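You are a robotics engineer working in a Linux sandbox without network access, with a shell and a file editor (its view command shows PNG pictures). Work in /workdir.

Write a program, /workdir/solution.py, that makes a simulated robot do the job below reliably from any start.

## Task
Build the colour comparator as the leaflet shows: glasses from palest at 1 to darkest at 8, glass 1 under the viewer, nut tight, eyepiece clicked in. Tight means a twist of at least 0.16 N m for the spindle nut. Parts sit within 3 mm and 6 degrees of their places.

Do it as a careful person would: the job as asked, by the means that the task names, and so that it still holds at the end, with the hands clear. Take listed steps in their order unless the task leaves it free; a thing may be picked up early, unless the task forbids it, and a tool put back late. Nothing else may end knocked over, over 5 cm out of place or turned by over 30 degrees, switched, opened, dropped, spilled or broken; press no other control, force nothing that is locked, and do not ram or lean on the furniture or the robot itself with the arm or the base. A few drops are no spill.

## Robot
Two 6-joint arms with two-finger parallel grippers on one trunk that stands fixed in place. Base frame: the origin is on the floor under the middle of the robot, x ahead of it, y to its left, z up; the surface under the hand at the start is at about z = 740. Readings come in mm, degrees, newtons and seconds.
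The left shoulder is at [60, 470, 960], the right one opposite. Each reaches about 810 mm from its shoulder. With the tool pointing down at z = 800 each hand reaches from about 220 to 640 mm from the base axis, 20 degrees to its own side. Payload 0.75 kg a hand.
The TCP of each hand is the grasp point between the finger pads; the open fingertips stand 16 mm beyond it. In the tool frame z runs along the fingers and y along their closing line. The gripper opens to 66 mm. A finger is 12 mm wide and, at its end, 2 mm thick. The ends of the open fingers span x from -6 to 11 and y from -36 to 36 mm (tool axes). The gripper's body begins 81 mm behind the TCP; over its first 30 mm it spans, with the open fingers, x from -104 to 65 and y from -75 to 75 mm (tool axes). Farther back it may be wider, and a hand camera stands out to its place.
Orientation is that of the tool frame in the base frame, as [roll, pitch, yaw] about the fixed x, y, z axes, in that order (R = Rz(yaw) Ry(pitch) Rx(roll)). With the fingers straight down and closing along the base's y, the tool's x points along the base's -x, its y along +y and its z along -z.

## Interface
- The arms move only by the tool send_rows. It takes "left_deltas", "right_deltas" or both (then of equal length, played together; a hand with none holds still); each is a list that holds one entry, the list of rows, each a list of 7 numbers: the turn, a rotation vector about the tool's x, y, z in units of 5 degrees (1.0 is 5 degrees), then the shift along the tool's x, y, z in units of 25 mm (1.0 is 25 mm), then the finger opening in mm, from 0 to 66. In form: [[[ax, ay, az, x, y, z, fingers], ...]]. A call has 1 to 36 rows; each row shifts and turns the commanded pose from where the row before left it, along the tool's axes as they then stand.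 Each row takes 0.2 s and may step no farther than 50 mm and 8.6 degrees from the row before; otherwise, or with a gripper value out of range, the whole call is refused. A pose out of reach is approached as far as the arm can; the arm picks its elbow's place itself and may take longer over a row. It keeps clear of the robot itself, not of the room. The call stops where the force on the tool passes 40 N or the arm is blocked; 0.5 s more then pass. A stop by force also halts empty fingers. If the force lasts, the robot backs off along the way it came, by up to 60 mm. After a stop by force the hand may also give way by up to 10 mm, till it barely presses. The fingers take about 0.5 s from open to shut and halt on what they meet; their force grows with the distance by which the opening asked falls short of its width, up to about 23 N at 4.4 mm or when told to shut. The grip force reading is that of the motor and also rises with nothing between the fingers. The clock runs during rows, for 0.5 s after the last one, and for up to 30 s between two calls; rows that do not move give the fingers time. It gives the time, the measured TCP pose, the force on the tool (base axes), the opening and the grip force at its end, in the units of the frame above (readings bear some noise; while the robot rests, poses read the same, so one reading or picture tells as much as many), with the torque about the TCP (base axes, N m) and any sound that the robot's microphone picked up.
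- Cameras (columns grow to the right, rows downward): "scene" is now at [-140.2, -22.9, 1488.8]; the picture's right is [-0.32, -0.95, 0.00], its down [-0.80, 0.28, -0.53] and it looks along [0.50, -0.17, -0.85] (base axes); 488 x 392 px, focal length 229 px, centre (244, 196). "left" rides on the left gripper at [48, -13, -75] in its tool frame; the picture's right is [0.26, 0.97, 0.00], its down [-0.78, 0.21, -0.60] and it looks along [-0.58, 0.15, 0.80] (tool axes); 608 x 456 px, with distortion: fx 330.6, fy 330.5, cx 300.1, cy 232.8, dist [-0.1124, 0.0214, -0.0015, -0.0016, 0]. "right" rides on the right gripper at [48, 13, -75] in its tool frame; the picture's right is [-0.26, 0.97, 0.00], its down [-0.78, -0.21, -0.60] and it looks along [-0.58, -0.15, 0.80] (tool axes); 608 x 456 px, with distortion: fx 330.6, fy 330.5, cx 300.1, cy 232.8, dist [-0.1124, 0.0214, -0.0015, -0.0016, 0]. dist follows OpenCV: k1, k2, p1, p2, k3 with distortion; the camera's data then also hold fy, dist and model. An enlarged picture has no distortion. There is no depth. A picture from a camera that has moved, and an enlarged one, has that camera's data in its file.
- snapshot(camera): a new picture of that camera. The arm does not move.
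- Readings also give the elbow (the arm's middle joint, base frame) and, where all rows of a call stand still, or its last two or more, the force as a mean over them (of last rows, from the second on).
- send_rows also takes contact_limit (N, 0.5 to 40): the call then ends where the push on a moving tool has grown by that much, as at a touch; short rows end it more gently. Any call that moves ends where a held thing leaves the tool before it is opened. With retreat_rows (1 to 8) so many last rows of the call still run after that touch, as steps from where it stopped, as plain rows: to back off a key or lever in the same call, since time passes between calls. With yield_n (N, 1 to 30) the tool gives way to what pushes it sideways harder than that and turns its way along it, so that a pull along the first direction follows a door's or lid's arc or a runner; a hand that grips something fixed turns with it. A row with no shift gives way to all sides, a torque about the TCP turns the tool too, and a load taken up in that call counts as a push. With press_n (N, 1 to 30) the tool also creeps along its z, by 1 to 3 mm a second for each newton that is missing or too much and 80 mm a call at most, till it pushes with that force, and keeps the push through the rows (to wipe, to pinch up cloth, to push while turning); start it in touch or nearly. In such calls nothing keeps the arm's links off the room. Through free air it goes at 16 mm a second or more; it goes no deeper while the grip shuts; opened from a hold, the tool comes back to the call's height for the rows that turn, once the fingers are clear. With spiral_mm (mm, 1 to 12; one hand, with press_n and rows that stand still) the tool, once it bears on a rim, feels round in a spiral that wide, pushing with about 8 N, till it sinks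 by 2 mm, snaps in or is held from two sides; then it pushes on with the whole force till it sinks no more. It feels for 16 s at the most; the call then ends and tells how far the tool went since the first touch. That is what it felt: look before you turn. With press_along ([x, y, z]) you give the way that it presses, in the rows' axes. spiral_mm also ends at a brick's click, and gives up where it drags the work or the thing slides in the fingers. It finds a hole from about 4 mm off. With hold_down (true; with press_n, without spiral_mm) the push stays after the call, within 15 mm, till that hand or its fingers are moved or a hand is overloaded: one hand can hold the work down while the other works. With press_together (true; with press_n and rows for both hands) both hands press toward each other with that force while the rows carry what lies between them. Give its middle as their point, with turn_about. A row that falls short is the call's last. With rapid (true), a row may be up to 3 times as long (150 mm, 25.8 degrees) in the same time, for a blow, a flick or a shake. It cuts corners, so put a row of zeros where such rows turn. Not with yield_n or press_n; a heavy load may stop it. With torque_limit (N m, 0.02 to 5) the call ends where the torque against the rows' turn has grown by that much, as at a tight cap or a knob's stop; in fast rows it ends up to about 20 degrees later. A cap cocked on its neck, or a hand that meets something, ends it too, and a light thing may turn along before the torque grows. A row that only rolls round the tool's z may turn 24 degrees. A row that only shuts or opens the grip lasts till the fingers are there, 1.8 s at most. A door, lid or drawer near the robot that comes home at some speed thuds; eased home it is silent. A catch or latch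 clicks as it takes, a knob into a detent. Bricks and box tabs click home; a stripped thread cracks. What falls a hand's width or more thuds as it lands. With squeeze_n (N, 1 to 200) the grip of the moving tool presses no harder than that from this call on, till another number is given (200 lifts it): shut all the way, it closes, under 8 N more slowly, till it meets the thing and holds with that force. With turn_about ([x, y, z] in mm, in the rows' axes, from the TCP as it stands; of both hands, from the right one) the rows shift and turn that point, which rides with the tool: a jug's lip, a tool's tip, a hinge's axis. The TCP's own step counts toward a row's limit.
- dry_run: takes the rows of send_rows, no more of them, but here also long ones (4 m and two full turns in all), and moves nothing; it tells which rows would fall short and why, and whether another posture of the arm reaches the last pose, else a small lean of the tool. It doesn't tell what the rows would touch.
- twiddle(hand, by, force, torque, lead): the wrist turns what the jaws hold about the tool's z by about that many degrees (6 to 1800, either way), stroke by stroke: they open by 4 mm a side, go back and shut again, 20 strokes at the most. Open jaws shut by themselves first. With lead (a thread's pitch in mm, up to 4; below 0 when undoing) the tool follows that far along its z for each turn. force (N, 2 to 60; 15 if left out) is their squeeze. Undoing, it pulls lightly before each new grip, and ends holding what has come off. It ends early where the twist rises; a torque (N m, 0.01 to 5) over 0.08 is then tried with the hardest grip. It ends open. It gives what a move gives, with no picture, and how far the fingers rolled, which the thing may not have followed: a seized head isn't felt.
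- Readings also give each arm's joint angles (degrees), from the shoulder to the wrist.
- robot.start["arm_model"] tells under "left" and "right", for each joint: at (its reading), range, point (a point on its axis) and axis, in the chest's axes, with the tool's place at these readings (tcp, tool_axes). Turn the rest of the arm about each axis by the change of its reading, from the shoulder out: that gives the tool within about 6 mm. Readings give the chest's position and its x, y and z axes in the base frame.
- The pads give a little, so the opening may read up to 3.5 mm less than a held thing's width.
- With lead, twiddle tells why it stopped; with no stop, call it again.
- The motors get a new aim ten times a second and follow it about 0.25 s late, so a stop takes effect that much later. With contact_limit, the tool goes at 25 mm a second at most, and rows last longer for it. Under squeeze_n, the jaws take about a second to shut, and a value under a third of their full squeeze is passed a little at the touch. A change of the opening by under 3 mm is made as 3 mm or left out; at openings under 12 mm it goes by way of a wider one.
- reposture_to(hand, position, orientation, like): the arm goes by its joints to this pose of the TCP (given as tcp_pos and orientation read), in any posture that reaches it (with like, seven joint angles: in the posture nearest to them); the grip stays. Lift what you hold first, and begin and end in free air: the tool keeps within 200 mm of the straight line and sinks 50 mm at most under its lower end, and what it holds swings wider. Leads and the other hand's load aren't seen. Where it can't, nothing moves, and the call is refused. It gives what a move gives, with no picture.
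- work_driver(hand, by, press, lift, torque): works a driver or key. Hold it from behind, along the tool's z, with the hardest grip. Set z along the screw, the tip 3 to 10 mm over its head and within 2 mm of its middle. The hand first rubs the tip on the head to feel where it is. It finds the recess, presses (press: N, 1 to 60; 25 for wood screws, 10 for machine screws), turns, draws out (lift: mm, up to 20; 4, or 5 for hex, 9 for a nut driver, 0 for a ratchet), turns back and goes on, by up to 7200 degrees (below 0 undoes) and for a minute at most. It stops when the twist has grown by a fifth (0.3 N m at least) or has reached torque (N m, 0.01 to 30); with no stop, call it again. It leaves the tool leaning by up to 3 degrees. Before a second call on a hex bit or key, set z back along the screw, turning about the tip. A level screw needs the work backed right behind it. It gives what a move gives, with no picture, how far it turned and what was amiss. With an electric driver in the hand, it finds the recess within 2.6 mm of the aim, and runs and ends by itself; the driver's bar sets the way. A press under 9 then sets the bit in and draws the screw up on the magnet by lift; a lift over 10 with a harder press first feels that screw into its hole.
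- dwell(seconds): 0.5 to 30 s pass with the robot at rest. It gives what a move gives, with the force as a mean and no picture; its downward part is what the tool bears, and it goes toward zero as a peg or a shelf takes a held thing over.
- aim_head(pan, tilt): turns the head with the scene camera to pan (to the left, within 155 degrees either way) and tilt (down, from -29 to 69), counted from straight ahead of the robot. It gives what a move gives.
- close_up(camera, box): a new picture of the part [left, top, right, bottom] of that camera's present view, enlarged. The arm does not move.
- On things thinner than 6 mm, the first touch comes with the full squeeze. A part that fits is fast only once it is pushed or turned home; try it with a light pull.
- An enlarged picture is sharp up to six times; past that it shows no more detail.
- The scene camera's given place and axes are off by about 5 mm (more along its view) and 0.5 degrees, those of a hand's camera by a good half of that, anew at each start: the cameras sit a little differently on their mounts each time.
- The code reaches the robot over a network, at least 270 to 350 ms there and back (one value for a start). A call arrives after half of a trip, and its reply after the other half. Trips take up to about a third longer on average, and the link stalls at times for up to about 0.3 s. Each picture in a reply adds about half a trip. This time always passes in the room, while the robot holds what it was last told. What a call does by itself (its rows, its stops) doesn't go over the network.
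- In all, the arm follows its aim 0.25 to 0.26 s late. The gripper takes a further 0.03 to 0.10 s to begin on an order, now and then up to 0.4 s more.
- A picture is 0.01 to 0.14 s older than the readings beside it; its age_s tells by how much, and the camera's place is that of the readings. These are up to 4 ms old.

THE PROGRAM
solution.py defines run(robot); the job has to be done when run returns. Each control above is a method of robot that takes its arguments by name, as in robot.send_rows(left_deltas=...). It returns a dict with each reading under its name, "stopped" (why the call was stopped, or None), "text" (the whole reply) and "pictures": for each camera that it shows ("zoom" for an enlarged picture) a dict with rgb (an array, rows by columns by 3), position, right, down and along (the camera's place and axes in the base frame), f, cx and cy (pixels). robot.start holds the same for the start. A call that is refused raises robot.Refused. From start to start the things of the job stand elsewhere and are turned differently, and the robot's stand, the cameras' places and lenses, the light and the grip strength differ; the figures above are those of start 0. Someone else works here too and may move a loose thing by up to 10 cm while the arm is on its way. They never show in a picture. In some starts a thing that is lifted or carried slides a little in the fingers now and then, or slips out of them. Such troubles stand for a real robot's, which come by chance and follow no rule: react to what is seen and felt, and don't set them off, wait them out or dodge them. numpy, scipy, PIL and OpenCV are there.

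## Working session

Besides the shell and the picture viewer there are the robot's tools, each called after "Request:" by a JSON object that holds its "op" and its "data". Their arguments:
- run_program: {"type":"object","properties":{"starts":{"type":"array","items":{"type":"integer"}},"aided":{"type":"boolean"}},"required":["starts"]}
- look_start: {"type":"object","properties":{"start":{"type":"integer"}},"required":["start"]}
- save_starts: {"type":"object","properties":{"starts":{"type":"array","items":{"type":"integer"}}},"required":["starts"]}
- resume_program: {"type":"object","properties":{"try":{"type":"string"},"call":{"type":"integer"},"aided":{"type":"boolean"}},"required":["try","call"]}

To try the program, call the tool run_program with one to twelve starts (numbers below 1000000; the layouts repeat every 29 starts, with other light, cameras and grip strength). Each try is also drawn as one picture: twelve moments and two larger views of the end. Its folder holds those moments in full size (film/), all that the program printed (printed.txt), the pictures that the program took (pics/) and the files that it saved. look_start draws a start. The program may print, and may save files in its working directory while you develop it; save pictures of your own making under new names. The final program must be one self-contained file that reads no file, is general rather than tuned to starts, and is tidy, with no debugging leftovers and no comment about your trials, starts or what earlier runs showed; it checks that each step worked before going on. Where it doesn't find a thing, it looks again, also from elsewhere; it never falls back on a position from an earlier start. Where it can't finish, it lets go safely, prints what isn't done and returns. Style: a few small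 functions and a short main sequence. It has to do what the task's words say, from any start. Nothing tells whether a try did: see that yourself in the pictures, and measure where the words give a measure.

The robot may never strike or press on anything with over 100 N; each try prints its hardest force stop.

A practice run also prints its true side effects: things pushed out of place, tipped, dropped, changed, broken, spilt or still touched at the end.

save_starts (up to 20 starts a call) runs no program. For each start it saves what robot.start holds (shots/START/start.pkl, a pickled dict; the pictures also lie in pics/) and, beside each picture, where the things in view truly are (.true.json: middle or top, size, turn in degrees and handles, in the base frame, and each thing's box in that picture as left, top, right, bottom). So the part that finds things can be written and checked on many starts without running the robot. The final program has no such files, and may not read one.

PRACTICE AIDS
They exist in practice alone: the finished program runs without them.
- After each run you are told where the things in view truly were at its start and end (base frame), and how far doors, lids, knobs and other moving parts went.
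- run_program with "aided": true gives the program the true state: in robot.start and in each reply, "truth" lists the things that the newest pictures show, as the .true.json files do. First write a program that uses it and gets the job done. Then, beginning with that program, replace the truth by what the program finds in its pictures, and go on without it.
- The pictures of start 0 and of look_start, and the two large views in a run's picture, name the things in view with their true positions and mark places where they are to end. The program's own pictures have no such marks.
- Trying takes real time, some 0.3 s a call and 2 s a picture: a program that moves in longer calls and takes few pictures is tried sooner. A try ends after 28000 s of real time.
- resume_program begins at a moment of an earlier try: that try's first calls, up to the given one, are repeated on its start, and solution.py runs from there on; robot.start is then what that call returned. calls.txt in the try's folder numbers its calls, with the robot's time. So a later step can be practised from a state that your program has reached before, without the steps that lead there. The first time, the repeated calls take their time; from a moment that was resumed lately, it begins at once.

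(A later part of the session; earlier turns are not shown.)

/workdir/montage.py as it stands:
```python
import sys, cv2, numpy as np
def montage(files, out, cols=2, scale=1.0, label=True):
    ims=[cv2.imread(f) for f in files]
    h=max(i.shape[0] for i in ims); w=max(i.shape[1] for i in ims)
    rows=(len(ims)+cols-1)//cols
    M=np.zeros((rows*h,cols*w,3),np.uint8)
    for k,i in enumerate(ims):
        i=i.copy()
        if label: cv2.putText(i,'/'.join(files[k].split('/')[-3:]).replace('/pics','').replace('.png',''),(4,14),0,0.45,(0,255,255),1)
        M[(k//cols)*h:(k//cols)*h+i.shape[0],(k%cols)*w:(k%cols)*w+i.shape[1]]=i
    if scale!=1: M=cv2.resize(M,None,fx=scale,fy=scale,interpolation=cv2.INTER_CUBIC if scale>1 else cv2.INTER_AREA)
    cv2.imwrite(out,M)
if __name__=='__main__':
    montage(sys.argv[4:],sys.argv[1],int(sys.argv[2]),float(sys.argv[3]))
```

```bash
cd /workdir; d=$(ls -d runs/* | tail -1); ls $d $d/pics | head -40; cat $d/printed.txt
```

```text
runs/003_start0:
calls.txt
film
film.png
hello.txt
pics
printed.txt
solution.py

runs/003_start0/pics:
000_left.json
000_left.png
000_right.json
000_right.png
000_scene.json
000_scene.png
050_right.json
050_right.png
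051_zoom.json
051_zoom.png
/workdir/runs/003_start0 ['.link', 'solution.py', 'printed.txt', 'pics'] 2
start 0.0 [386.7, -280.0, 1002.3] [-179.8, -0.5, -179.9] [0.0, 0.7, 0.4] 66.0 None ['scene', 'right', 'left'] real 0.0
zero 0.9 [386.6, -279.7, 1002.4] [-179.9, -0.6, -179.9] [-2.2, -1.8, -0.3] 66.0 None [] real 0.8
clock: 0.9
left_tcp_pos: [282.3, 66.2, 1061.6]
left_orientation: [179.4, -0.3, -180.0]
left_contact_force: [4.3, -7.5, 5.3]
left_mean force: [4.1, -7.46, 4.96]
left_moment: [0.21, 0.11, 0.03]
left_width: 66.0
left_finger_force: 0.1
left_joint angles: [61.2, 21.9, 0.0, 59.5, 0.1, 99.3, 61.1]
left_elbow: [141.0, 323.9, 1216.2]
right_tcp_pos: [386.6, -279.7, 1002.4]
right_orientation: [-179.9, -0.6, -179.9]
right_contact_force: [-2.2, -1.8, -0.3]
right_mean force: [-1.86, -0.82, -1.07]
right_moment: [-0.07, -0.12, -0.04]
right_width: 66.0
right_finger_force: 0.0
right_joint angles: [30.1, 4.8, 0.0, 95.2, 0.3, 80.6, 29.9]
right_elbow: [132.9, -428.2, 1254.2]
right joints allow a turn about the tool's z of: [140.0, -200.0]
chest position: [-0.1, 0.1, 959.9]
chest axes: [[1.0, 0.0, 0.0], [0.0, 1.0, 0.0], [0.0, 0.0, 1.0]]
head pan, tilt: [-18.9, 58.2]
['stopped', 'text', 'clock', 'left_tcp_pos', 'left_orientation', 'left_contact_force', 'left_mean force', 'left_moment', 'left_width', 'left_finger_force', 'left_joint angles', 'left_elbow', 'right_tcp_pos', 'right_orientation', 'right_contact_force', 'right_mean force', 'right_moment', 'right_width', 'right_finger_force', 'right_joint angles', 'right_elbow', "right joints allow a turn about the tool's z of", 'chest position', 'chest axes', 'head pan, tilt', 'pictures']
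zero 1.9 [386.7, -279.7, 1002.5] [180.0, -0.6, -179.9] [-1.1, -0.7, -1.9] 66.0 None [] real 1.5
zero 3.0 [386.7, -279.7, 1002.5] [180.0, -0.6, -179.9] [-1.5, 0.5, -1.4] 66.0 None [] real 2.2
zero 4.0 [386.8, -279.8, 1002.6] [180.0, -0.6, -179.9] [-1.8, 0.4, -0.7] 66.0 None [] real 2.8
z75 5.4 [386.4, -279.9, 934.2] [179.7, 0.0, -179.9] [-0.2, -0.5, 5.1] 66.0 None [] real 4.5
dwell 7.2 [386.2, -279.9, 933.1] [179.7, 0.0, -179.9] [-0.6, -0.4, 4.5] 66.0 None [] real 6.1
zero 8.2 [386.1, -280.0, 932.9] [179.7, 0.0, -179.9] [0.5, -0.4, 4.4] 66.0 None [] real 6.9
zero 9.3 [385.9, -280.0, 932.7] [179.7, -0.1, -179.9] [-0.9, -0.5, 4.5] 66.0 None [] real 7.7
zero 10.4 [385.9, -280.1, 932.4] [179.7, -0.1, -179.9] [-0.7, -1.3, 3.3] 66.0 None [] real 8.6
x+1 11.4 [385.8, -280.2, 932.2] [179.8, -0.1, -179.9] [1.3, 0.7, 4.3] 66.0 None [] real 9.3
x+1 12.4 [385.7, -280.2, 932.0] [179.8, -0.1, -179.9] [1.4, 1.5, 4.2] 66.0 None [] real 10.4
x+1 13.5 [383.8, -280.4, 930.3] [179.9, -0.3, -179.9] [3.8, 1.2, 2.8] 66.0 None [] real 11.1
x+1 14.5 [383.3, -280.5, 929.8] [-180.0, -0.4, -179.9] [4.9, 0.8, 2.6] 66.0 None [] real 11.8
x+1 15.6 [382.2, -280.6, 928.6] [-180.0, -0.6, -179.9] [4.4, 2.3, 1.6] 66.0 None [] real 12.7
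x+1 16.6 [381.9, -280.7, 928.3] [-179.9, -0.6, -179.9] [5.9, 2.6, 2.8] 66.0 None [] real 13.6
x+1 17.6 [381.4, -280.8, 927.6] [-179.9, -0.7, -179.9] [7.3, 3.5, 1.0] 66.0 None [] real 14.6
x+1 18.6 [379.8, -280.9, 926.5] [-179.8, -0.9, -179.9] [6.8, 3.7, 2.8] 66.0 None [] real 15.3
x-1 19.6 [379.6, -280.9, 926.4] [-179.7, -0.9, -179.9] [3.9, 1.3, 0.8] 66.0 None [] real 16.0
x-1 20.6 [379.6, -280.9, 926.3] [-179.7, -0.9, -179.9] [1.1, 2.2, -0.1] 66.0 None [] real 16.7
x-1 21.7 [379.6, -280.9, 926.4] [-179.8, -0.9, -179.9] [-1.3, 1.1, -0.9] 66.0 None [] real 17.4
x-1 22.7 [379.8, -280.9, 926.5] [-179.8, -0.9, -179.9] [-5.7, -3.6, -2.4] 66.0 None [] real 18.7
x-1 23.7 [380.3, -280.6, 927.0] [-179.8, -0.8, -179.9] [-6.6, -3.2, -2.9] 66.0 None [] real 19.7
x-1 24.8 [382.3, -280.4, 928.6] [180.0, -0.5, 180.0] [-8.1, -4.6, -2.3] 66.0 None [] real 20.4
x-1 25.8 [383.8, -280.3, 929.9] [179.9, -0.3, 180.0] [-8.9, -5.0, -1.8] 66.0 None [] real 21.1
x-1 26.8 [385.0, -280.7, 930.2] [179.8, -0.2, 180.0] [-9.0, -4.7, -1.1] 66.0 None [] real 21.9
z+1 27.8 [385.2, -280.7, 930.0] [179.9, -0.2, 180.0] [-8.4, -4.1, 0.9] 66.0 None [] real 23.1
z+1 28.8 [385.4, -280.6, 930.0] [179.8, -0.2, 180.0] [-4.6, -2.4, 2.2] 66.0 None [] real 23.8
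z+1 29.8 [386.0, -280.3, 929.4] [179.8, -0.1, -180.0] [-2.2, -1.5, 3.3] 66.0 None [] real 24.5
z+1 30.8 [386.5, -280.1, 929.2] [179.7, 0.0, -180.0] [1.6, 0.9, 6.2] 66.0 None [] real 25.2
z+1 31.9 [387.1, -279.9, 928.6] [179.7, 0.1, -180.0] [0.6, 0.4, 4.9] 66.0 None [] real 25.9
z+1 32.9 [386.9, -279.6, 927.4] [179.7, 0.1, -180.0] [-0.7, 0.1, 3.8] 66.0 None [] real 27.1
z+1 33.9 [387.2, -279.7, 926.7] [179.7, 0.1, -180.0] [0.3, 1.5, 5.2] 66.0 None [] real 28.0
z+1 35.0 [387.1, -279.8, 926.2] [179.7, 0.1, -180.0] [0.9, 1.0, 4.4] 66.0 None [] real 29.0
z-1 36.0 [386.9, -279.9, 925.8] [179.7, 0.0, -180.0] [-2.6, -1.6, 2.6] 66.0 None [] real 29.8
z-1 37.0 [386.9, -279.9, 925.6] [179.7, 0.0, -180.0] [-3.7, -2.2, 1.5] 66.0 None [] real 30.6
z-1 38.0 [386.6, -280.1, 925.6] [179.8, -0.1, 180.0] [-4.8, -2.0, -0.2] 66.0 None [] real 31.8
z-1 39.0 [386.6, -280.1, 925.6] [179.8, -0.1, 180.0] [-3.7, -1.7, -0.7] 66.0 None [] real 32.7
z-1 40.0 [386.3, -280.3, 925.7] [179.9, -0.2, 180.0] [-3.5, -1.3, -1.2] 66.0 None [] real 33.6
z-1 41.1 [385.8, -280.6, 925.8] [180.0, -0.4, 180.0] [-6.6, -2.6, -2.7] 66.0 None [] real 34.7
z-1 42.1 [385.3, -281.0, 925.7] [180.0, -0.5, 180.0] [-6.4, -4.0, -2.2] 66.0 None [] real 35.6
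z-1 43.1 [385.0, -281.3, 925.9] [-179.9, -0.6, -180.0] [-5.4, -2.7, -2.1] 66.0 None [] real 36.9
taken ['stopped', 'text', 'taken', 'pictures']
real 38.1
2.95 times; it has an f, cx and cy of its own ['stopped', 'text', '2.95 times; it has an f, cx and cy of its own', 'pictures'] {'position': array([ 338. , -267.1, 1001.5]), 'right': array([ 0.2556,  0.9668, -0.0048]), 'down': array([ 0.7826, -0.204 ,  0.5882]), 'along': array([ 0.5676, -0.1541, -0.8088]), 'f': 975.5, 'cx': 303.5, 'cy': 402.8, 'age_s': 0.041, 'rgb': (454, 608, 3)}
real 39.1
{'stopped': None, 'text': 'right hand would fall short: row 1 (row 1: the arm is stretched; short by 277.0 mm and 0.0 degrees; no clear posture reaches the last pose from here)', 'right hand would fall short': 'row 1 (row 1: the arm is stretched; short by 277.0 mm and 0.0 degrees; no clear posture reaches the last pose from here)', 'pictures': {}}
{'stopped': None, 'text': 'right hand would fall short: row 1 (row 1: joint 6 at its end (1 is at the shoulder); short by 1.0 mm and 4.0 degrees; no clear posture reaches the last pose from here; it does with the tool turned by [13.0, 8.0, 0.0] degrees about the base axes)', 'right hand would fall short': 'row 1 (row 1: joint 6 at its end (1 is at the shoulder); short by 1.0 mm and 4.0 degrees; no clear posture reaches the last pose from here; it does with the tool turned by [13.0, 8.0, 0.0] degrees about the base axes)', 'pictures': {}}
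{'stopped': None, 'text': 'every row is in reach', 'every row is in reach': '', 'pictures': {}}
```

```bash
cd /workdir; cat > dev.py <<'EOF'
"""development helpers (not part of the final program)"""
import numpy as np, pickle, time, os
from scipy.spatial.transform import Rotation as Rot
np.set_printoptions(precision=2,suppress=True,linewidth=160)
J=[0,1,3,4,5,6]
def rv(v): return Rot.from_rotvec(v).as_matrix()
def lg(R): return Rot.from_matrix(R).as_rotvec()
def mk(R,p):
    T=np.eye(4); T[:3,:3]=R; T[:3,3]=p; return T
def inv(T): return mk(T[:3,:3].T,-T[:3,:3].T@T[:3,3])
def pose(r,h): return mk(Rot.from_euler('xyz',r[h+'_orientation'],degrees=True).as_matrix(), r[h+'_tcp_pos'])
def joints(r,h): return np.array(r[h+'_joint angles'])[J]
def Rz(d): return rv([0,0,np.radians(d)])
def Ry(d): return rv([0,np.radians(d),0])
def Rx(d): return rv([np.radians(d),0,0])
DOWN=np.diag([-1.,1,-1])
class Kin:
    def __init__(s,start,h):
        m=start['arm_model'][h]; c=np.array([0,0,960.])
        s.q0=np.array(m['at'])[J]; s.p=np.array(m['point'])[J]+c; a=np.array(m['axis'])[J]; s.a=a/np.linalg.norm(a,axis=1)[:,None]
        s.T0=mk(Rot.from_matrix(np.array(m['tool_axes']).T).as_matrix(),np.array(m['tcp'])+c); s.rng=np.array(m['range'])[J]
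    def fk(s,q,jac=False):
        T=np.eye(4); A=[];P=[]
        for a,p,d in zip(s.a,s.p,np.radians(q-s.q0)):
            A.append(T[:3,:3]@a); P.append(T[:3,:3]@p+T[:3,3])
            R=rv(a*d); T=T@mk(R,p-R@p)
        T=T@s.T0
        if not jac: return T
        A=np.array(A);P=np.array(P)
        return T,np.vstack([np.cross(A,T[:3,3]-P).T,A.T])*np.pi/180
    def ik(s,T,q):
        q=np.array(q,float)
        for i in range(60):
            C,Jm=s.fk(q,True)
            e=np.r_[T[:3,3]-C[:3,3],lg(T[:3,:3]@C[:3,:3].T)]
            W=np.r_[1,1,1,200,200,200.]
            if np.abs(e*W).max()<1e-3: break
            A=Jm*W[:,None]; d=np.linalg.solve(A.T@A+1e-3*np.eye(6),A.T@(e*W))
            q+=d*min(1,20/np.abs(d).max())
        return q
class Log:
    """wraps the robot, records every call"""
    def __init__(s,robot):
        s._r=robot; s.start=robot.start; s.Refused=robot.Refused; s.calls=[]; s.last=robot.start; s.note=None
    def __getattr__(s,n):
        def f(**k):
            r=getattr(s._r,n)(**k)
            rr=dict(r); 
            s.calls.append(dict(name=n,args=k,reply=rr,note=s.note,state={a:b for a,b in s.last.items() if a!='pictures'}))
            if 'clock' in r: s.last=r
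            return r
        return f
    def save(s,n='log.pkl'):
        pickle.dump(dict(start=s.start,calls=s.calls),open(n,'wb'))
class Arm:
    def __init__(s,robot,h):
        s.r=robot; s.h=h; s.k=Kin(robot.start,h); s.cmd=pose(robot.start,h); s.w=robot.start[h+'_width']
    @property
    def T(s): return pose(s.r.last,s.h)
    @property
    def q(s): return joints(s.r.last,s.h)
    def rows(s,Ts,step=40,turn=8):
        rows=[]; C=s.cmd.copy()
        for T in Ts:
            D=inv(C)@T; w=lg(D[:3,:3]); n=int(max(1,np.ceil(np.linalg.norm(D[:3,3])/step),np.ceil(np.degrees(np.linalg.norm(w))/turn)))
            A=C.copy()
            for i in range(1,n+1):
                N=A@mk(rv(w*i/n),D[:3,3]*i/n); E=inv(C)@N
                rows.append([*map(float,np.degrees(lg(E[:3,:3]))/5),*map(float,E[:3,3]/25),float(s.w)]); C=N
        return rows,C
    def go(s,*Ts,step=40,turn=8,**k):
        rows,C=s.rows(Ts,step,turn)
        for i in range(0,len(rows),36):
            r=s.r.send_rows(**{s.h+'_deltas':[rows[i:i+36]]},**k)
            if r['stopped']: print('STOPPED',r['stopped']); break
        s.cmd=C; s.r.calls[-1]['cmd']=C.copy(); s.r.calls[-1]['hand']=s.h
        return r
    def grip(s,w,**k):
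        s.w=w; return s.go(s.cmd,**k)
def down(x,y,z,yaw=0,pitch=0): return mk(Rz(yaw)@Ry(pitch)@DOWN,[x,y,z])
def undist_box(pic,P,half):
    """box around base-frame point P in a hand/scene picture dict"""
    u=proj(pic,np.array([P]))[0]; d=(np.array(P)-pic['position'])@pic['along']; r=half*pic['f']/d
    H,W=(456,608) if 'dist' in pic else (392,488)
    rx,ry=r*W/H,r
    cx=np.clip(u[0],rx,W-rx); cy=np.clip(u[1],ry,H-ry)
    return [int(max(0,cx-rx)),int(max(0,cy-ry)),int(min(W,cx+rx)),int(min(H,cy+ry))]
def proj(pic,P):
    X=(np.asarray(P)-pic['position'])@np.array([pic['right'],pic['down'],pic['along']]).T
    x,y=X[...,0]/X[...,2],X[...,1]/X[...,2]
    if 'dist' in pic:
        k1,k2,p1,p2,k3=pic['dist']; r2=x*x+y*y; g=1+k1*r2+k2*r2*r2+k3*r2**3
        x,y=x*g+2*p1*x*y+p2*(r2+2*x*x),y*g+p1*(r2+2*y*y)+2*p2*x*y
    return np.stack([pic['f']*x+pic['cx'],pic.get('fy',pic['f'])*y+pic['cy']],-1)
EOF
cat > solution.py <<'EOF'
import sys; sys.path.insert(0,'/workdir')
from dev import *
def run(robot):
    R=Log(robot); L=Arm(R,'left'); A=Arm(R,'right')
    try:
        def see(a,P,half,tag):
            R.note=tag
            p=R.snapshot(camera=a.h)['pictures'][a.h]
            R.close_up(camera=a.h,box=undist_box(p,P,half))
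            print(tag,a.T[:3,3],a.cmd[:3,3],a.k.ik(a.cmd,a.q)-a.q)
            return p
        L.go(down(400,250,950))
        for yaw in (0,60):
            L.go(down(576,189,830,yaw)); see(L,[576,189,750],50,'wheel')
        L.go(down(576,189,800,-40)); see(L,[576,189,750],40,'wheel')
        L.go(down(420,84,900,0),down(420,84,800,0)); see(L,[420,84,747],20,'white')
        L.go(down(420,84,900,0),down(400,350,950))
        A.go(down(475,-150,900)); see(A,[475,-150,790],100,'base')
        A.go(down(475,-110,870)); see(A,[475,-110,790],45,'spindle')
        A.go(down(475,-200,885)); see(A,[475,-200,800],50,'post')
        A.go(down(350,-236,900),down(350,-236,800)); see(A,[350,-236,748],25,'nut')
        A.go(down(350,-236,900),down(319,-115,870)); see(A,[319,-115,777],50,'cell')
        A.go(down(358,-400,900),down(358,-400,830)); see(A,[358,-400,753],50,'viewer')
        A.go(down(400,-520,810)); see(A,[400,-520,753],40,'eyepiece')
        A.go(down(515,-495,830)); see(A,[515,-495,748],55,'cover')
        A.go(down(515,-495,900),down(533,-390,860)); see(A,[533,-390,790],45,'shield')
        A.go(down(561,-309,880),down(561,-309,810)); see(A,[561,-309,746],25,'filter')
        A.go(down(561,-309,920),down(600,-100,950,0,-20)); p=see(A,[760,-100,870],150,'leaflet')
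    finally:
        R.save()
EOF
```

```text
(no output)
```

Request:
{"op": "run_program", "data": {"starts": [0], "aided": true}}

```text
start 0: the program ran to its end; ended at 50 s after 47 calls; force stops 0; side effects: none; picture: runs/004_start0/film.png
truly, at the start (base frame, mm): comparator base middle [475.0, -150.0, 792.0], turned -91.0 degrees; daylight filter middle [561.0, -309.0, 746.0], turned -147.0 degrees; colour wheel middle [576.0, 189.0, 750.0], turned -11.0 degrees; white glass standard middle [420.0, 84.0, 747.0], turned -101.0 degrees; cream glass standard middle [395.0, 131.0, 747.0], turned 144.0 degrees; yellow glass standard middle [347.0, 207.0, 747.0], turned 98.0 degrees; gold glass standard middle [548.0, 89.0, 747.0], turned -7.0 degrees; orange glass standard middle [311.0, 265.0, 747.0], turned -155.0 degrees; red glass standard middle [423.0, 31.0, 747.0], turned 32.0 degrees; brown glass standard middle [340.0, -21.0, 747.0], turned -164.0 degrees; black glass standard middle [413.0, 264.0, 747.0], turned -106.0 degrees; wheel cover middle [515.0, -495.0, 748.0], turned 86.0 degrees; sample cell middle [319.0, -115.0, 777.0], turned 134.0 degrees; light shield middle [533.0, -390.0, 775.0], turned 163.0 degrees; prism viewer middle [358.0, -400.0, 753.0], turned 91.0 degrees; spindle nut middle [350.0, -236.0, 748.0], turned -151.0 degrees
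truly, at the end (base frame, mm): comparator base middle [475.0, -150.0, 792.0], turned -91.0 degrees; daylight filter middle [561.0, -309.0, 746.0], turned -147.0 degrees; colour wheel middle [576.0, 189.0, 750.0], turned -11.0 degrees; white glass standard middle [420.0, 84.0, 747.0], turned -101.0 degrees; cream glass standard middle [395.0, 131.0, 747.0], turned 144.0 degrees; yellow glass standard middle [347.0, 207.0, 747.0], turned 98.0 degrees; gold glass standard middle [548.0, 89.0, 747.0], turned -7.0 degrees; orange glass standard middle [311.0, 265.0, 747.0], turned -155.0 degrees; red glass standard middle [423.0, 31.0, 747.0], turned 32.0 degrees; brown glass standard middle [340.0, -21.0, 747.0], turned -164.0 degrees; black glass standard middle [413.0, 264.0, 747.0], turned -106.0 degrees; wheel cover middle [515.0, -495.0, 748.0], turned 86.0 degrees; sample cell middle [319.0, -115.0, 777.0], turned 134.0 degrees; light shield middle [533.0, -390.0, 775.0], turned 163.0 degrees; prism viewer middle [358.0, -400.0, 753.0], turned 91.0 degrees; spindle nut middle [350.0, -236.0, 748.0], turned -151.0 degrees
wheel [574.  184.6 832.5] [576. 189. 830.] [-0.24 -0.06  0.5  -0.68 -0.5  -0.09]
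wheel [573.2 185.7 823.7] [576. 189. 830.] [-0.14 -0.91  0.5  -0.86 -0.19  0.51]
wheel [576.2 184.7 805. ] [576. 189. 800.] [-0.13 -0.11  1.11 -0.72 -0.77 -0.48]
white [421.5  79.4 809.6] [420.  84. 800.] [-0.01  0.68  0.62 -0.57 -0.37  0.02]
base [ 474.4 -153.4  904.6] [ 475. -150.  900.] [ 0.23  0.87 -0.58  0.13 -0.15  0.07]
spindle [ 476.1 -111.2  874.4] [ 475. -110.  870.] [ 0.13  0.35  0.23  0.23 -0.44 -0.02]
post [ 473.8 -199.7  870.1] [ 475. -200.  885.] [-0.26 -2.07  0.63  0.23 -0.42 -0.52]
nut [ 352.1 -235.5  808.9] [ 350. -236.  800.] [-0.01  1.29  0.2   0.34 -0.75 -0.39]
cell [ 319.9 -119.2  872.7] [ 319. -115.  870.] [ 0.27  0.92 -0.95  0.44  0.35  0.01]
viewer [ 362.4 -398.9  837.5] [ 358. -400.  830.] [ 0.11  0.96  0.59 -0.28 -0.6   0.35]
eyepiece [ 399.  -516.7  814. ] [ 400. -520.  810.] [-0.17  1.   -0.53 -0.81 -0.02  0.49]
cover [ 513.4 -496.2  835.7] [ 515. -495.  830.] [ 0.45  1.   -0.59 -0.8  -0.06  0.8 ]
shield [ 531.5 -389.7  866.9] [ 533. -390.  860.] [ 0.09  0.82  0.04 -0.49 -0.91  0.34]
filter [ 562.4 -310.   820.5] [ 561. -309.  810.] [ 0.21  1.04  0.09 -0.28 -0.59  0.45]
leaflet [ 592.  -144.6  948.7] [ 600. -100.  950.] [ 3.8   0.84 -0.   -2.98 -3.62  4.17]
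```

```bash
cd /workdir; d=runs/004_start0; ls $d/pics/*.png | tr '\n' ' '; z=($(ls $d/pics/*zoom.png)); python3 montage.py tmp/m.png 3 1 ${z[@]:0:9}; python3 montage.py tmp/m2.png 3 1 ${z[@]:9:6}
```

```text
runs/004_start0/pics/000_left.png runs/004_start0/pics/000_right.png runs/004_start0/pics/000_scene.png runs/004_start0/pics/003_left.png runs/004_start0/pics/004_zoom.png runs/004_start0/pics/007_left.png runs/004_start0/pics/008_zoom.png runs/004_start0/pics/010_left.png runs/004_start0/pics/011_zoom.png runs/004_start0/pics/014_left.png runs/004_start0/pics/015_zoom.png runs/004_start0/pics/019_right.png runs/004_start0/pics/020_zoom.png runs/004_start0/pics/022_right.png runs/004_start0/pics/023_zoom.png runs/004_start0/pics/026_right.png runs/004_start0/pics/027_zoom.png runs/004_start0/pics/029_right.png runs/004_start0/pics/030_zoom.png runs/004_start0/pics/033_right.png runs/004_start0/pics/034_zoom.png runs/004_start0/pics/036_right.png runs/004_start0/pics/037_zoom.png runs/004_start0/pics/040_right.png runs/004_start0/pics/041_zoom.png runs/004_start0/pics/043_right.png runs/004_start0/pics/044_zoom.png runs/004_start0/pics/047_right.png runs/004_start0/pics/048_zoom.png runs/004_start0/pics/050_right.png runs/004_start0/pics/051_zoom.png runs/004_start0/pics/054_right.png runs/004_start0/pics/055_zoom.png 
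```

View /workdir/tmp/m.png

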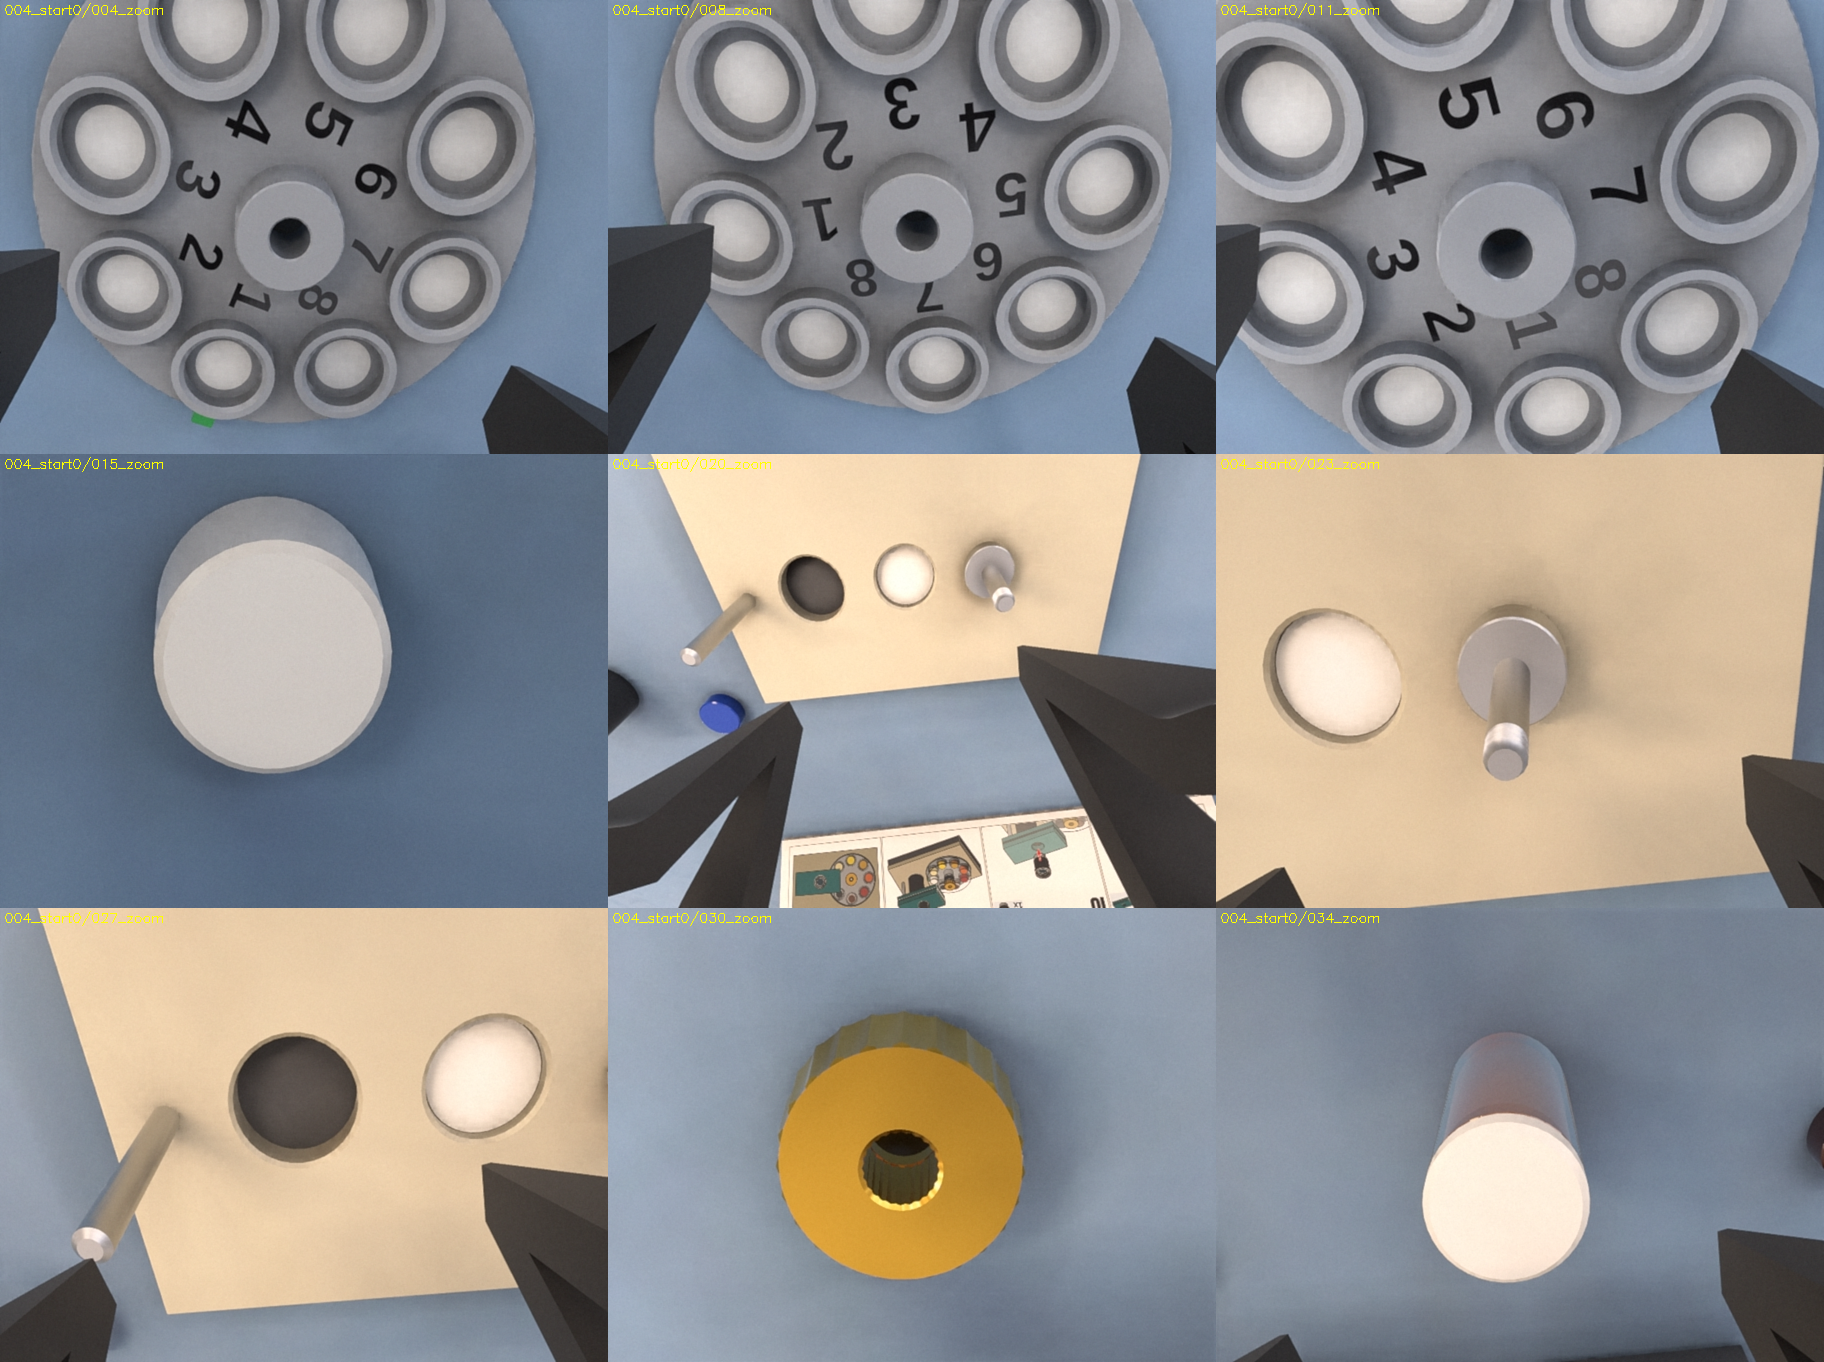

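View /workdir/tmp/m2.png

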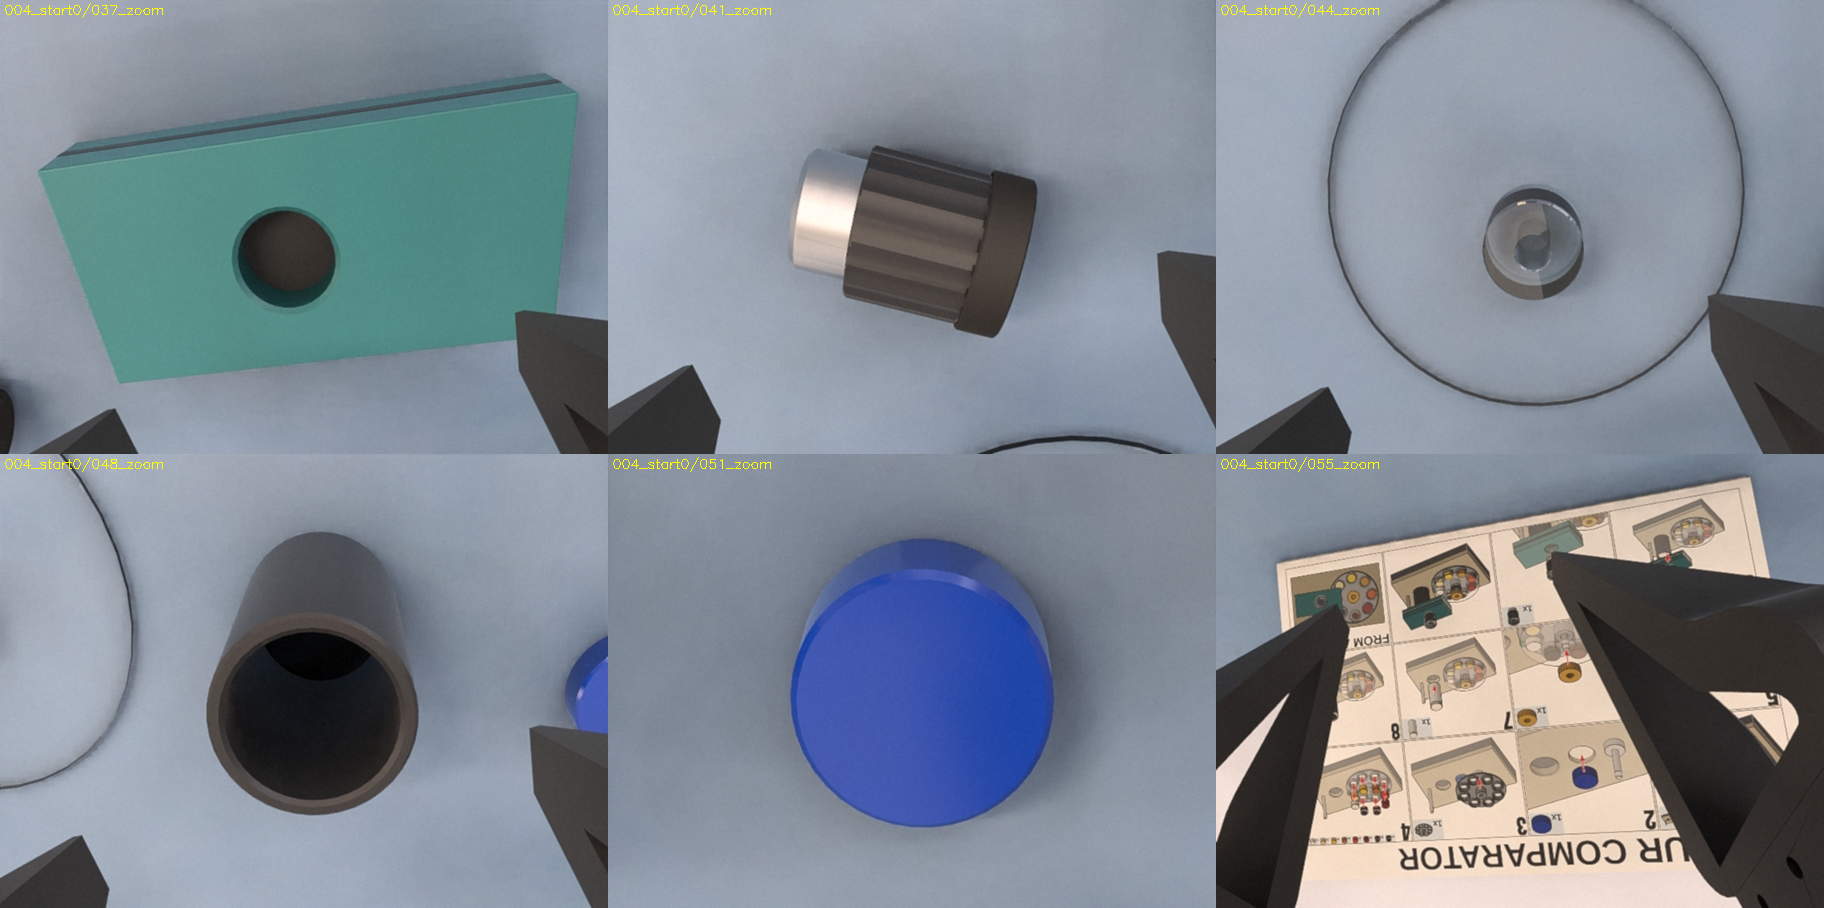

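```bash
cd /workdir
cat > geo.py <<'EOF'
"""offline tools: fit geometry from pictures"""
from dev import *
import cv2, json
from scipy.optimize import least_squares
def load(path):
    p=json.load(open(path+'.json')); p={k:(np.array(v) if isinstance(v,list) else v) for k,v in p.items()}
    p['rgb']=cv2.imread(path+'.png')[:,:,::-1].copy(); return p
def camT(p): return mk(Rot.from_matrix(np.array([p['right'],p['down'],p['along']]).T).as_matrix(),p['position'])
def pc(p,X):
    x,y=X[...,0]/X[...,2],X[...,1]/X[...,2]
    if 'dist' in p:
        k1,k2,p1,p2,k3=p['dist']; r2=x*x+y*y; g=1+k1*r2+k2*r2*r2+k3*r2**3
        x,y=x*g+2*p1*x*y+p2*(r2+2*x*x),y*g+p1*(r2+2*y*y)+2*p2*x*y
    return np.stack([p['f']*x+p['cx']-.5,p.get('fy',p['f'])*y+p['cy']-.5],-1)
def ap(T,P): return np.asarray(P)@T[:3,:3].T+T[:3,3]
def ring(r,z,x=0,y=0,n=48,a0=0,a1=360):
    a=np.radians(np.linspace(a0,a1,n,endpoint=False)); return np.c_[x+r*np.cos(a),y+r*np.sin(a),np.full(n,z)],np.c_[-np.sin(a),np.cos(a),0*a]
def line(A,B,n=20):
    A,B=np.array(A,float),np.array(B,float); t=(np.arange(n)+.5)/n
    return A+t[:,None]*(B-A),np.tile((B-A)/np.linalg.norm(B-A),(n,1))
def backproj(p,T,u,z):
    """pixel (array idx) -> point on plane z in the object frame; T object->camera"""
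    u=np.atleast_2d(np.array(u,float))
    K=np.array([[p['f'],0,p['cx']-.5],[0,p.get('fy',p['f']),p['cy']-.5],[0,0,1]])
    x=cv2.undistortPoints(u[:,None],K,np.array(p.get('dist',np.zeros(5)),float))[:,0]
    C=inv(T); d=np.c_[x,np.ones(len(x))]@C[:3,:3].T
    return C[:3,3]+d*((z-C[2,3])/d[:,2])[:,None]
def rectify(p,T,z,cx,cy,half,res):
    n=int(2*half/res); g=(np.arange(n)-n/2+.5)*res
    X,Y=np.meshgrid(cx+g,cy-g); u=pc(p,ap(T,np.dstack([X,Y,np.full_like(X,z)]))).astype(np.float32)
    return cv2.remap(p['rgb'],u[...,0],u[...,1],cv2.INTER_CUBIC)
def draw(p,T,curves,scale=2,img=None,col=(0,255,0)):
    if img is None: img=cv2.resize(p['rgb'][:,:,::-1],None,fx=scale,fy=scale,interpolation=cv2.INTER_CUBIC)
    for P,_ in curves:
        for u in pc(p,ap(T,P)): 
            if np.abs(u).max()<5000: cv2.circle(img,(int(round((u[0]+.5)*scale-.5)),int(round((u[1]+.5)*scale-.5))),1,col,-1)
    return img
def edges(p,T,P,D,R):
    u=pc(p,ap(T,P)); t=pc(p,ap(T,P+.01*D))-u; t/=np.linalg.norm(t,axis=1)[:,None]; n=np.c_[t[:,1],-t[:,0]]
    s=np.arange(-R-1,R+1.01,.5)
    if 'F' not in p: p['F']=cv2.GaussianBlur(np.sqrt(p['rgb'].astype(np.float32)+4),(0,0),.7)
    prof=0
    for k in (-1.5,0,1.5):
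        m=(u[:,None]+k*t[:,None]+s[None,:,None]*n[:,None]).astype(np.float32)
        prof=prof+cv2.remap(p['F'],m[...,0],m[...,1],cv2.INTER_CUBIC,borderMode=cv2.BORDER_REPLICATE)/3
    g=np.linalg.norm(prof[:,2:]-prof[:,:-2],axis=2); s=s[1:-1]
    pk=(g[:,1:-1]>=g[:,:-2])&(g[:,1:-1]>g[:,2:])
    sc=pk*g[:,1:-1]*np.exp(-.5*(s[1:-1]/(R*.6))**2); i=sc.argmax(1)+1; k=np.arange(len(u))
    a,b,c=g[k,i-1],g[k,i],g[k,i+1]; off=s[i]+.25*(a-c)/np.minimum(a-2*b+c,-1e-6)
    H,W=p['rgb'].shape[:2]
    ok=(sc.max(1)>.06)&(u[:,0]>R)&(u[:,1]>R)&(u[:,0]<W-R)&(u[:,1]<H-R)
    return u+off[:,None]*n,n,ok
def T6(x): return mk(rv(x[:3]),x[3:6])
def x6(T): return np.r_[lg(T[:3,:3]),T[:3,3]]
def bundle(pics,Ts,model,g,free,Rs=(10,6,4,3,2,2),prior=None):
    """model(g,cam_pos,k)->list of curves"""
    Ts=list(Ts); g=dict(g); g0=dict(g)
    for R in Rs:
        C=[inv(T)[:3,3] for T in Ts]; E=[]
        for k,(p,T) in enumerate(zip(pics,Ts)):
            c=model(g,C[k],k); E.append(edges(p,T,np.vstack([a for a,b in c]),np.vstack([b for a,b in c]),R))
        def f(x):
            gg=dict(g,**dict(zip(free,x))); r=[(x[:len(free)]-np.array([g0[n] for n in free]))*.05]
            for k,p in enumerate(pics):
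                T=Ts[k]@T6(x[len(free)+6*k:][:6]*[.01,.01,.01,1,1,1]); e,n,ok=E[k]
                r.append((((pc(p,ap(T,np.vstack([a for a,b in model(gg,C[k],k)])))-e)*n).sum(1))[ok])
                if prior is not None: r.append(prior(k,T))
            return np.concatenate(r)
        o=least_squares(f,np.r_[[g[n] for n in free],np.zeros(6*len(pics))],loss='cauchy',f_scale=max(.3,R/8),max_nfev=25)
        g.update(zip(free,map(float,o.x))); Ts=[T@T6(o.x[len(free)+6*k:][:6]*[.01,.01,.01,1,1,1]) for k,T in enumerate(Ts)]
    print('median res',np.median(np.abs(o.fun)),{k:round(g[k],2) for k in free})
    return g,Ts
def sides(r,z0,z1,C,x=0,y=0,n=10,r1=None):
    d=C[:2]-[x,y]; a=np.arctan2(d[1],d[0]); b=np.arccos(min(1,r/np.hypot(*d))); r1=r if r1 is None else r1
    return [line([x+r*np.cos(t),y+r*np.sin(t),z0],[x+r1*np.cos(t),y+r1*np.sin(t),z1],n) for t in (a+b,a-b)]
def near(r,z,C,x=0,y=0,n=20,far=False):
    d=C[:2]-[x,y]; a=np.degrees(np.arctan2(d[1],d[0])); b=np.degrees(np.arccos(min(1,r/np.hypot(*d))))
    return ring(r,z,x,y,n,a+b,a+360-b) if far else ring(r,z,x,y,n,a-b,a+b)
EOF
python3 - <<'EOF'
from geo import *
p=load('runs/002_start0/pics/006_zoom')
T=inv(camT(p))@mk(Rz(-91),[475,-150,740])
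# corners seen in montage (x-732)/1.5
px=lambda x,y:[(x-732)/1.5,y/1.5]
top=[px(838,221),px(893,395),px(1265,301),px(1190,139)]
obj=np.array([[-105,66,25],[-105,-66,25],[105,-66,25],[105,66,25.]])
def f(x):
    TT=mk(T[:3,:3],T[:3,3])@T6(np.r_[0,0,x[0],x[1],x[2],0]); o=obj*[x[3],x[4],1]+[0,0,x[5]]
    P=np.vstack([o,o[1]*[1,1,0],o[2]*[1,1,0]])
    return (pc(p,ap(TT,P))-np.array(top+[px(899,434),px(1263,340)])).ravel()
o=least_squares(f,[0,0,0,1,1,0]); print(o.x,o.fun); x=o.x
TT=T@T6(np.r_[0,0,x[0],x[1],x[2],0]); z=25+x[5]
print(backproj(p,TT,[px(1052,261),px(1138,240),px(1199,223),px(977,279),px(1024,261),px(1108,240),px(955,279)],z))
for b,t in [([-50,0],px(968,214)),([-50,0],px(976,268)),([88,0],px(1199,134))]:
    print([ (zz,backproj(p,TT,[t],zz)[0,:2]) for zz in (35,40,70,75,80,100,104)])
EOF
```

```text
[ 0.01  0.01 18.12  1.01  1.    8.97] [ 1.01  0.17 -1.55  0.87 -0.27 -0.26  0.27 -0.63  0.88 -0.05 -0.24 -0.18]
[[  1.7   -1.13  33.97]
 [ 52.29  -1.26  33.97]
 [ 89.23   0.18  33.97]
 [-41.65  -0.79  33.97]
 [-13.26   3.82  33.97]
 [ 36.12   4.09  33.97]
 [-53.32   3.07  33.97]]
[(35, array([-34.57,  47.38])), (40, array([-35.17,  42.61])), (70, array([-38.77,  13.94])), (75, array([-39.37,   9.16])), (80, array([-39.97,   4.38])), (100, array([-42.38, -14.73])), (104, array([-42.86, -18.55]))]
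[(35, array([-40.3 ,   6.33])), (40, array([-40.86,   1.84])), (70, array([-44.22, -25.1 ])), (75, array([-44.78, -29.59])), (80, array([-45.34, -34.08])), (100, array([-47.58, -52.05])), (104, array([-48.03, -55.64]))]
[(35, array([111.16,  66.57])), (40, array([109.54,  61.66])), (70, array([99.81, 32.19])), (75, array([98.19, 27.27])), (80, array([96.57, 22.36])), (100, array([90.08,  2.71])), (104, array([88.79, -1.22]))]
```

```bash
cd /workdir; cat > g_base.py <<'EOF'
from geo import *
g=dict(L=105.5,W=66,h=32,xs=-41,xf=1.5,xc=52,xp=89,rf=16.3,rc=17,rcol=12,zcol=41,zs=84,rs=4,rst=3,rp=4,rpt=2.5,zp=104)
names=['runs/002_start0/pics/006_zoom']+['runs/004_start0/pics/%03d_zoom'%i for i in (20,23,27)]
pics=[load(n) for n in names]
W0=mk(Rz(-91),[475,-150,740])
def pts(g): return dict(c=[g['xc'],0,g['h']],f=[g['xf'],0,g['h']],col=[g['xs'],0,g['zcol']],s=[g['xs'],0,g['zs']],p=[g['xp'],0,g['zp']],pp=[g['L'],g['W'],g['h']],mm=[-g['L'],-g['W'],g['h']],pm=[g['L'],-g['W'],g['h']],mp=[-g['L'],g['W'],g['h']],mm0=[-g['L'],-g['W'],0],pm0=[g['L'],-g['W'],0])
px=lambda x,y:[(x-732)/1.5,y/1.5]
obs=[dict(mp=px(838,221),mm=px(893,395),pm=px(1265,301),pp=px(1190,139),mm0=px(899,434),pm0=px(1263,340),f=px(1052,261),c=px(1138,240),s=px(968,213),col=px(976,268),p=px(1199,133)),
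 dict(c=(203,134),f=(296,120),col=(382,117),s=(396,148),p=(82,205),pp=(158,249)),dict(f=(117,222),col=(296,217),s=(288,310)),dict(c=(295,189),f=(485,167),p=(90,341),pp=(167,405))]
T0=[inv(camT(p))@W0 for p in pics]
fr=['h','xs','xf','xc','xp','zcol','zs','W']
def f(x):
    gg=dict(g,**dict(zip(fr,x))); r=[]
    for k,p in enumerate(pics):
        d=x[len(fr)+6*k:][:6]; T=T0[k]@T6(d); P=pts(gg)
        r+= [(pc(p,ap(T,[P[n] for n in obs[k]]))-np.array(list(obs[k].values()))).ravel(), d*([50,50,50,.1,.1,.1] if k==0 else [10,10,10,.1,.1,.1])]
    return np.concatenate(r)
o=least_squares(f,np.r_[[g[n] for n in fr],np.zeros(24)]); g.update(zip(fr,o.x)); print(g, np.abs(o.fun).max())
Ts=[T0[k]@T6(o.x[len(fr)+6*k:][:6]) for k in range(4)]
def model(g,C,k):
    L,W,h=g['L'],g['W'],g['h']
    c=[line([-L,-W,h],[L,-W,h],40),line([-L,W,h],[L,W,h],40),line([L,-W,h],[L,W,h],30),line([-L,-W,h],[-L,W,h],30)]
    if k==0: c+=[line([-L,-W,0],[L,-W,0],40)]
    c+=[ring(g['rf'],h,g['xf']),ring(g['rc'],h,g['xc']),ring(g['rcol'],g['zcol'],g['xs']),ring(g['rst'],g['zs'],g['xs'],n=20),ring(g['rpt'],g['zp'],g['xp'],n=20)]
    c+=sides(g['rs'],g['zcol']+3,g['zs']-10,C,g['xs'])+sides(g['rp'],h+3,g['zp']-3,C,g['xp'],n=20)
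    return c
g,Ts=bundle(pics,Ts,model,g,[k for k in g if k!='zp'],Rs=(5,4,3,3,2,2))
ims=[draw(p,T,model(g,inv(T)[:3,3],k),1.5) for k,(p,T) in enumerate(zip(pics,Ts))]
for k,i in enumerate(ims): cv2.imwrite(f'tmp/a{k}.png',i)
for p,T in zip(pics,Ts):
    Ct=W0@inv(T); Cr=camT(p); print(Ct[:3,3]-Cr[:3,3],np.degrees(lg(Ct[:3,:3]@Cr[:3,:3].T)))
pickle.dump((g,Ts),open('tmp/base.pkl','wb'))
EOF
python3 g_base.py; python3 montage.py tmp/m.png 2 1 tmp/a{0,1,2,3}.png
```

```text
{'L': 105.5, 'W': np.float64(66.99882731490217), 'h': np.float64(33.3639121128352), 'xs': np.float64(-40.68126281866017), 'xf': np.float64(2.2878646952478743), 'xc': np.float64(52.155238360886806), 'xp': np.float64(87.89514080001427), 'rf': 16.3, 'rc': 17, 'rcol': 12, 'zcol': np.float64(42.58128859992298), 'zs': np.float64(84.79158336250622), 'rs': 4, 'rst': 3, 'rp': 4, 'rpt': 2.5, 'zp': 104} 2.1061891965225357
median res 0.1575028700511668 {'L': 107.7, 'W': 68.01, 'h': 32.39, 'xs': -40.93, 'xf': 2.7, 'xc': 53.18, 'xp': 90.01, 'rf': 16.18, 'rc': 17.19, 'rcol': 12.16, 'zcol': 42.82, 'zs': 87.93, 'rs': 4.06, 'rst': 3.03, 'rp': 4.05, 'rpt': 2.54}
[-18.96   7.15  12.21] [-0.02  0.45 -0.51]
[-9.53  0.43  1.54] [-1.81 -3.3   6.18]
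[-9.3   1.15  0.5 ] [-1.56 -3.39  6.41]
[-9.98 -1.41  1.47] [-1.8  -2.99  6.68]
```

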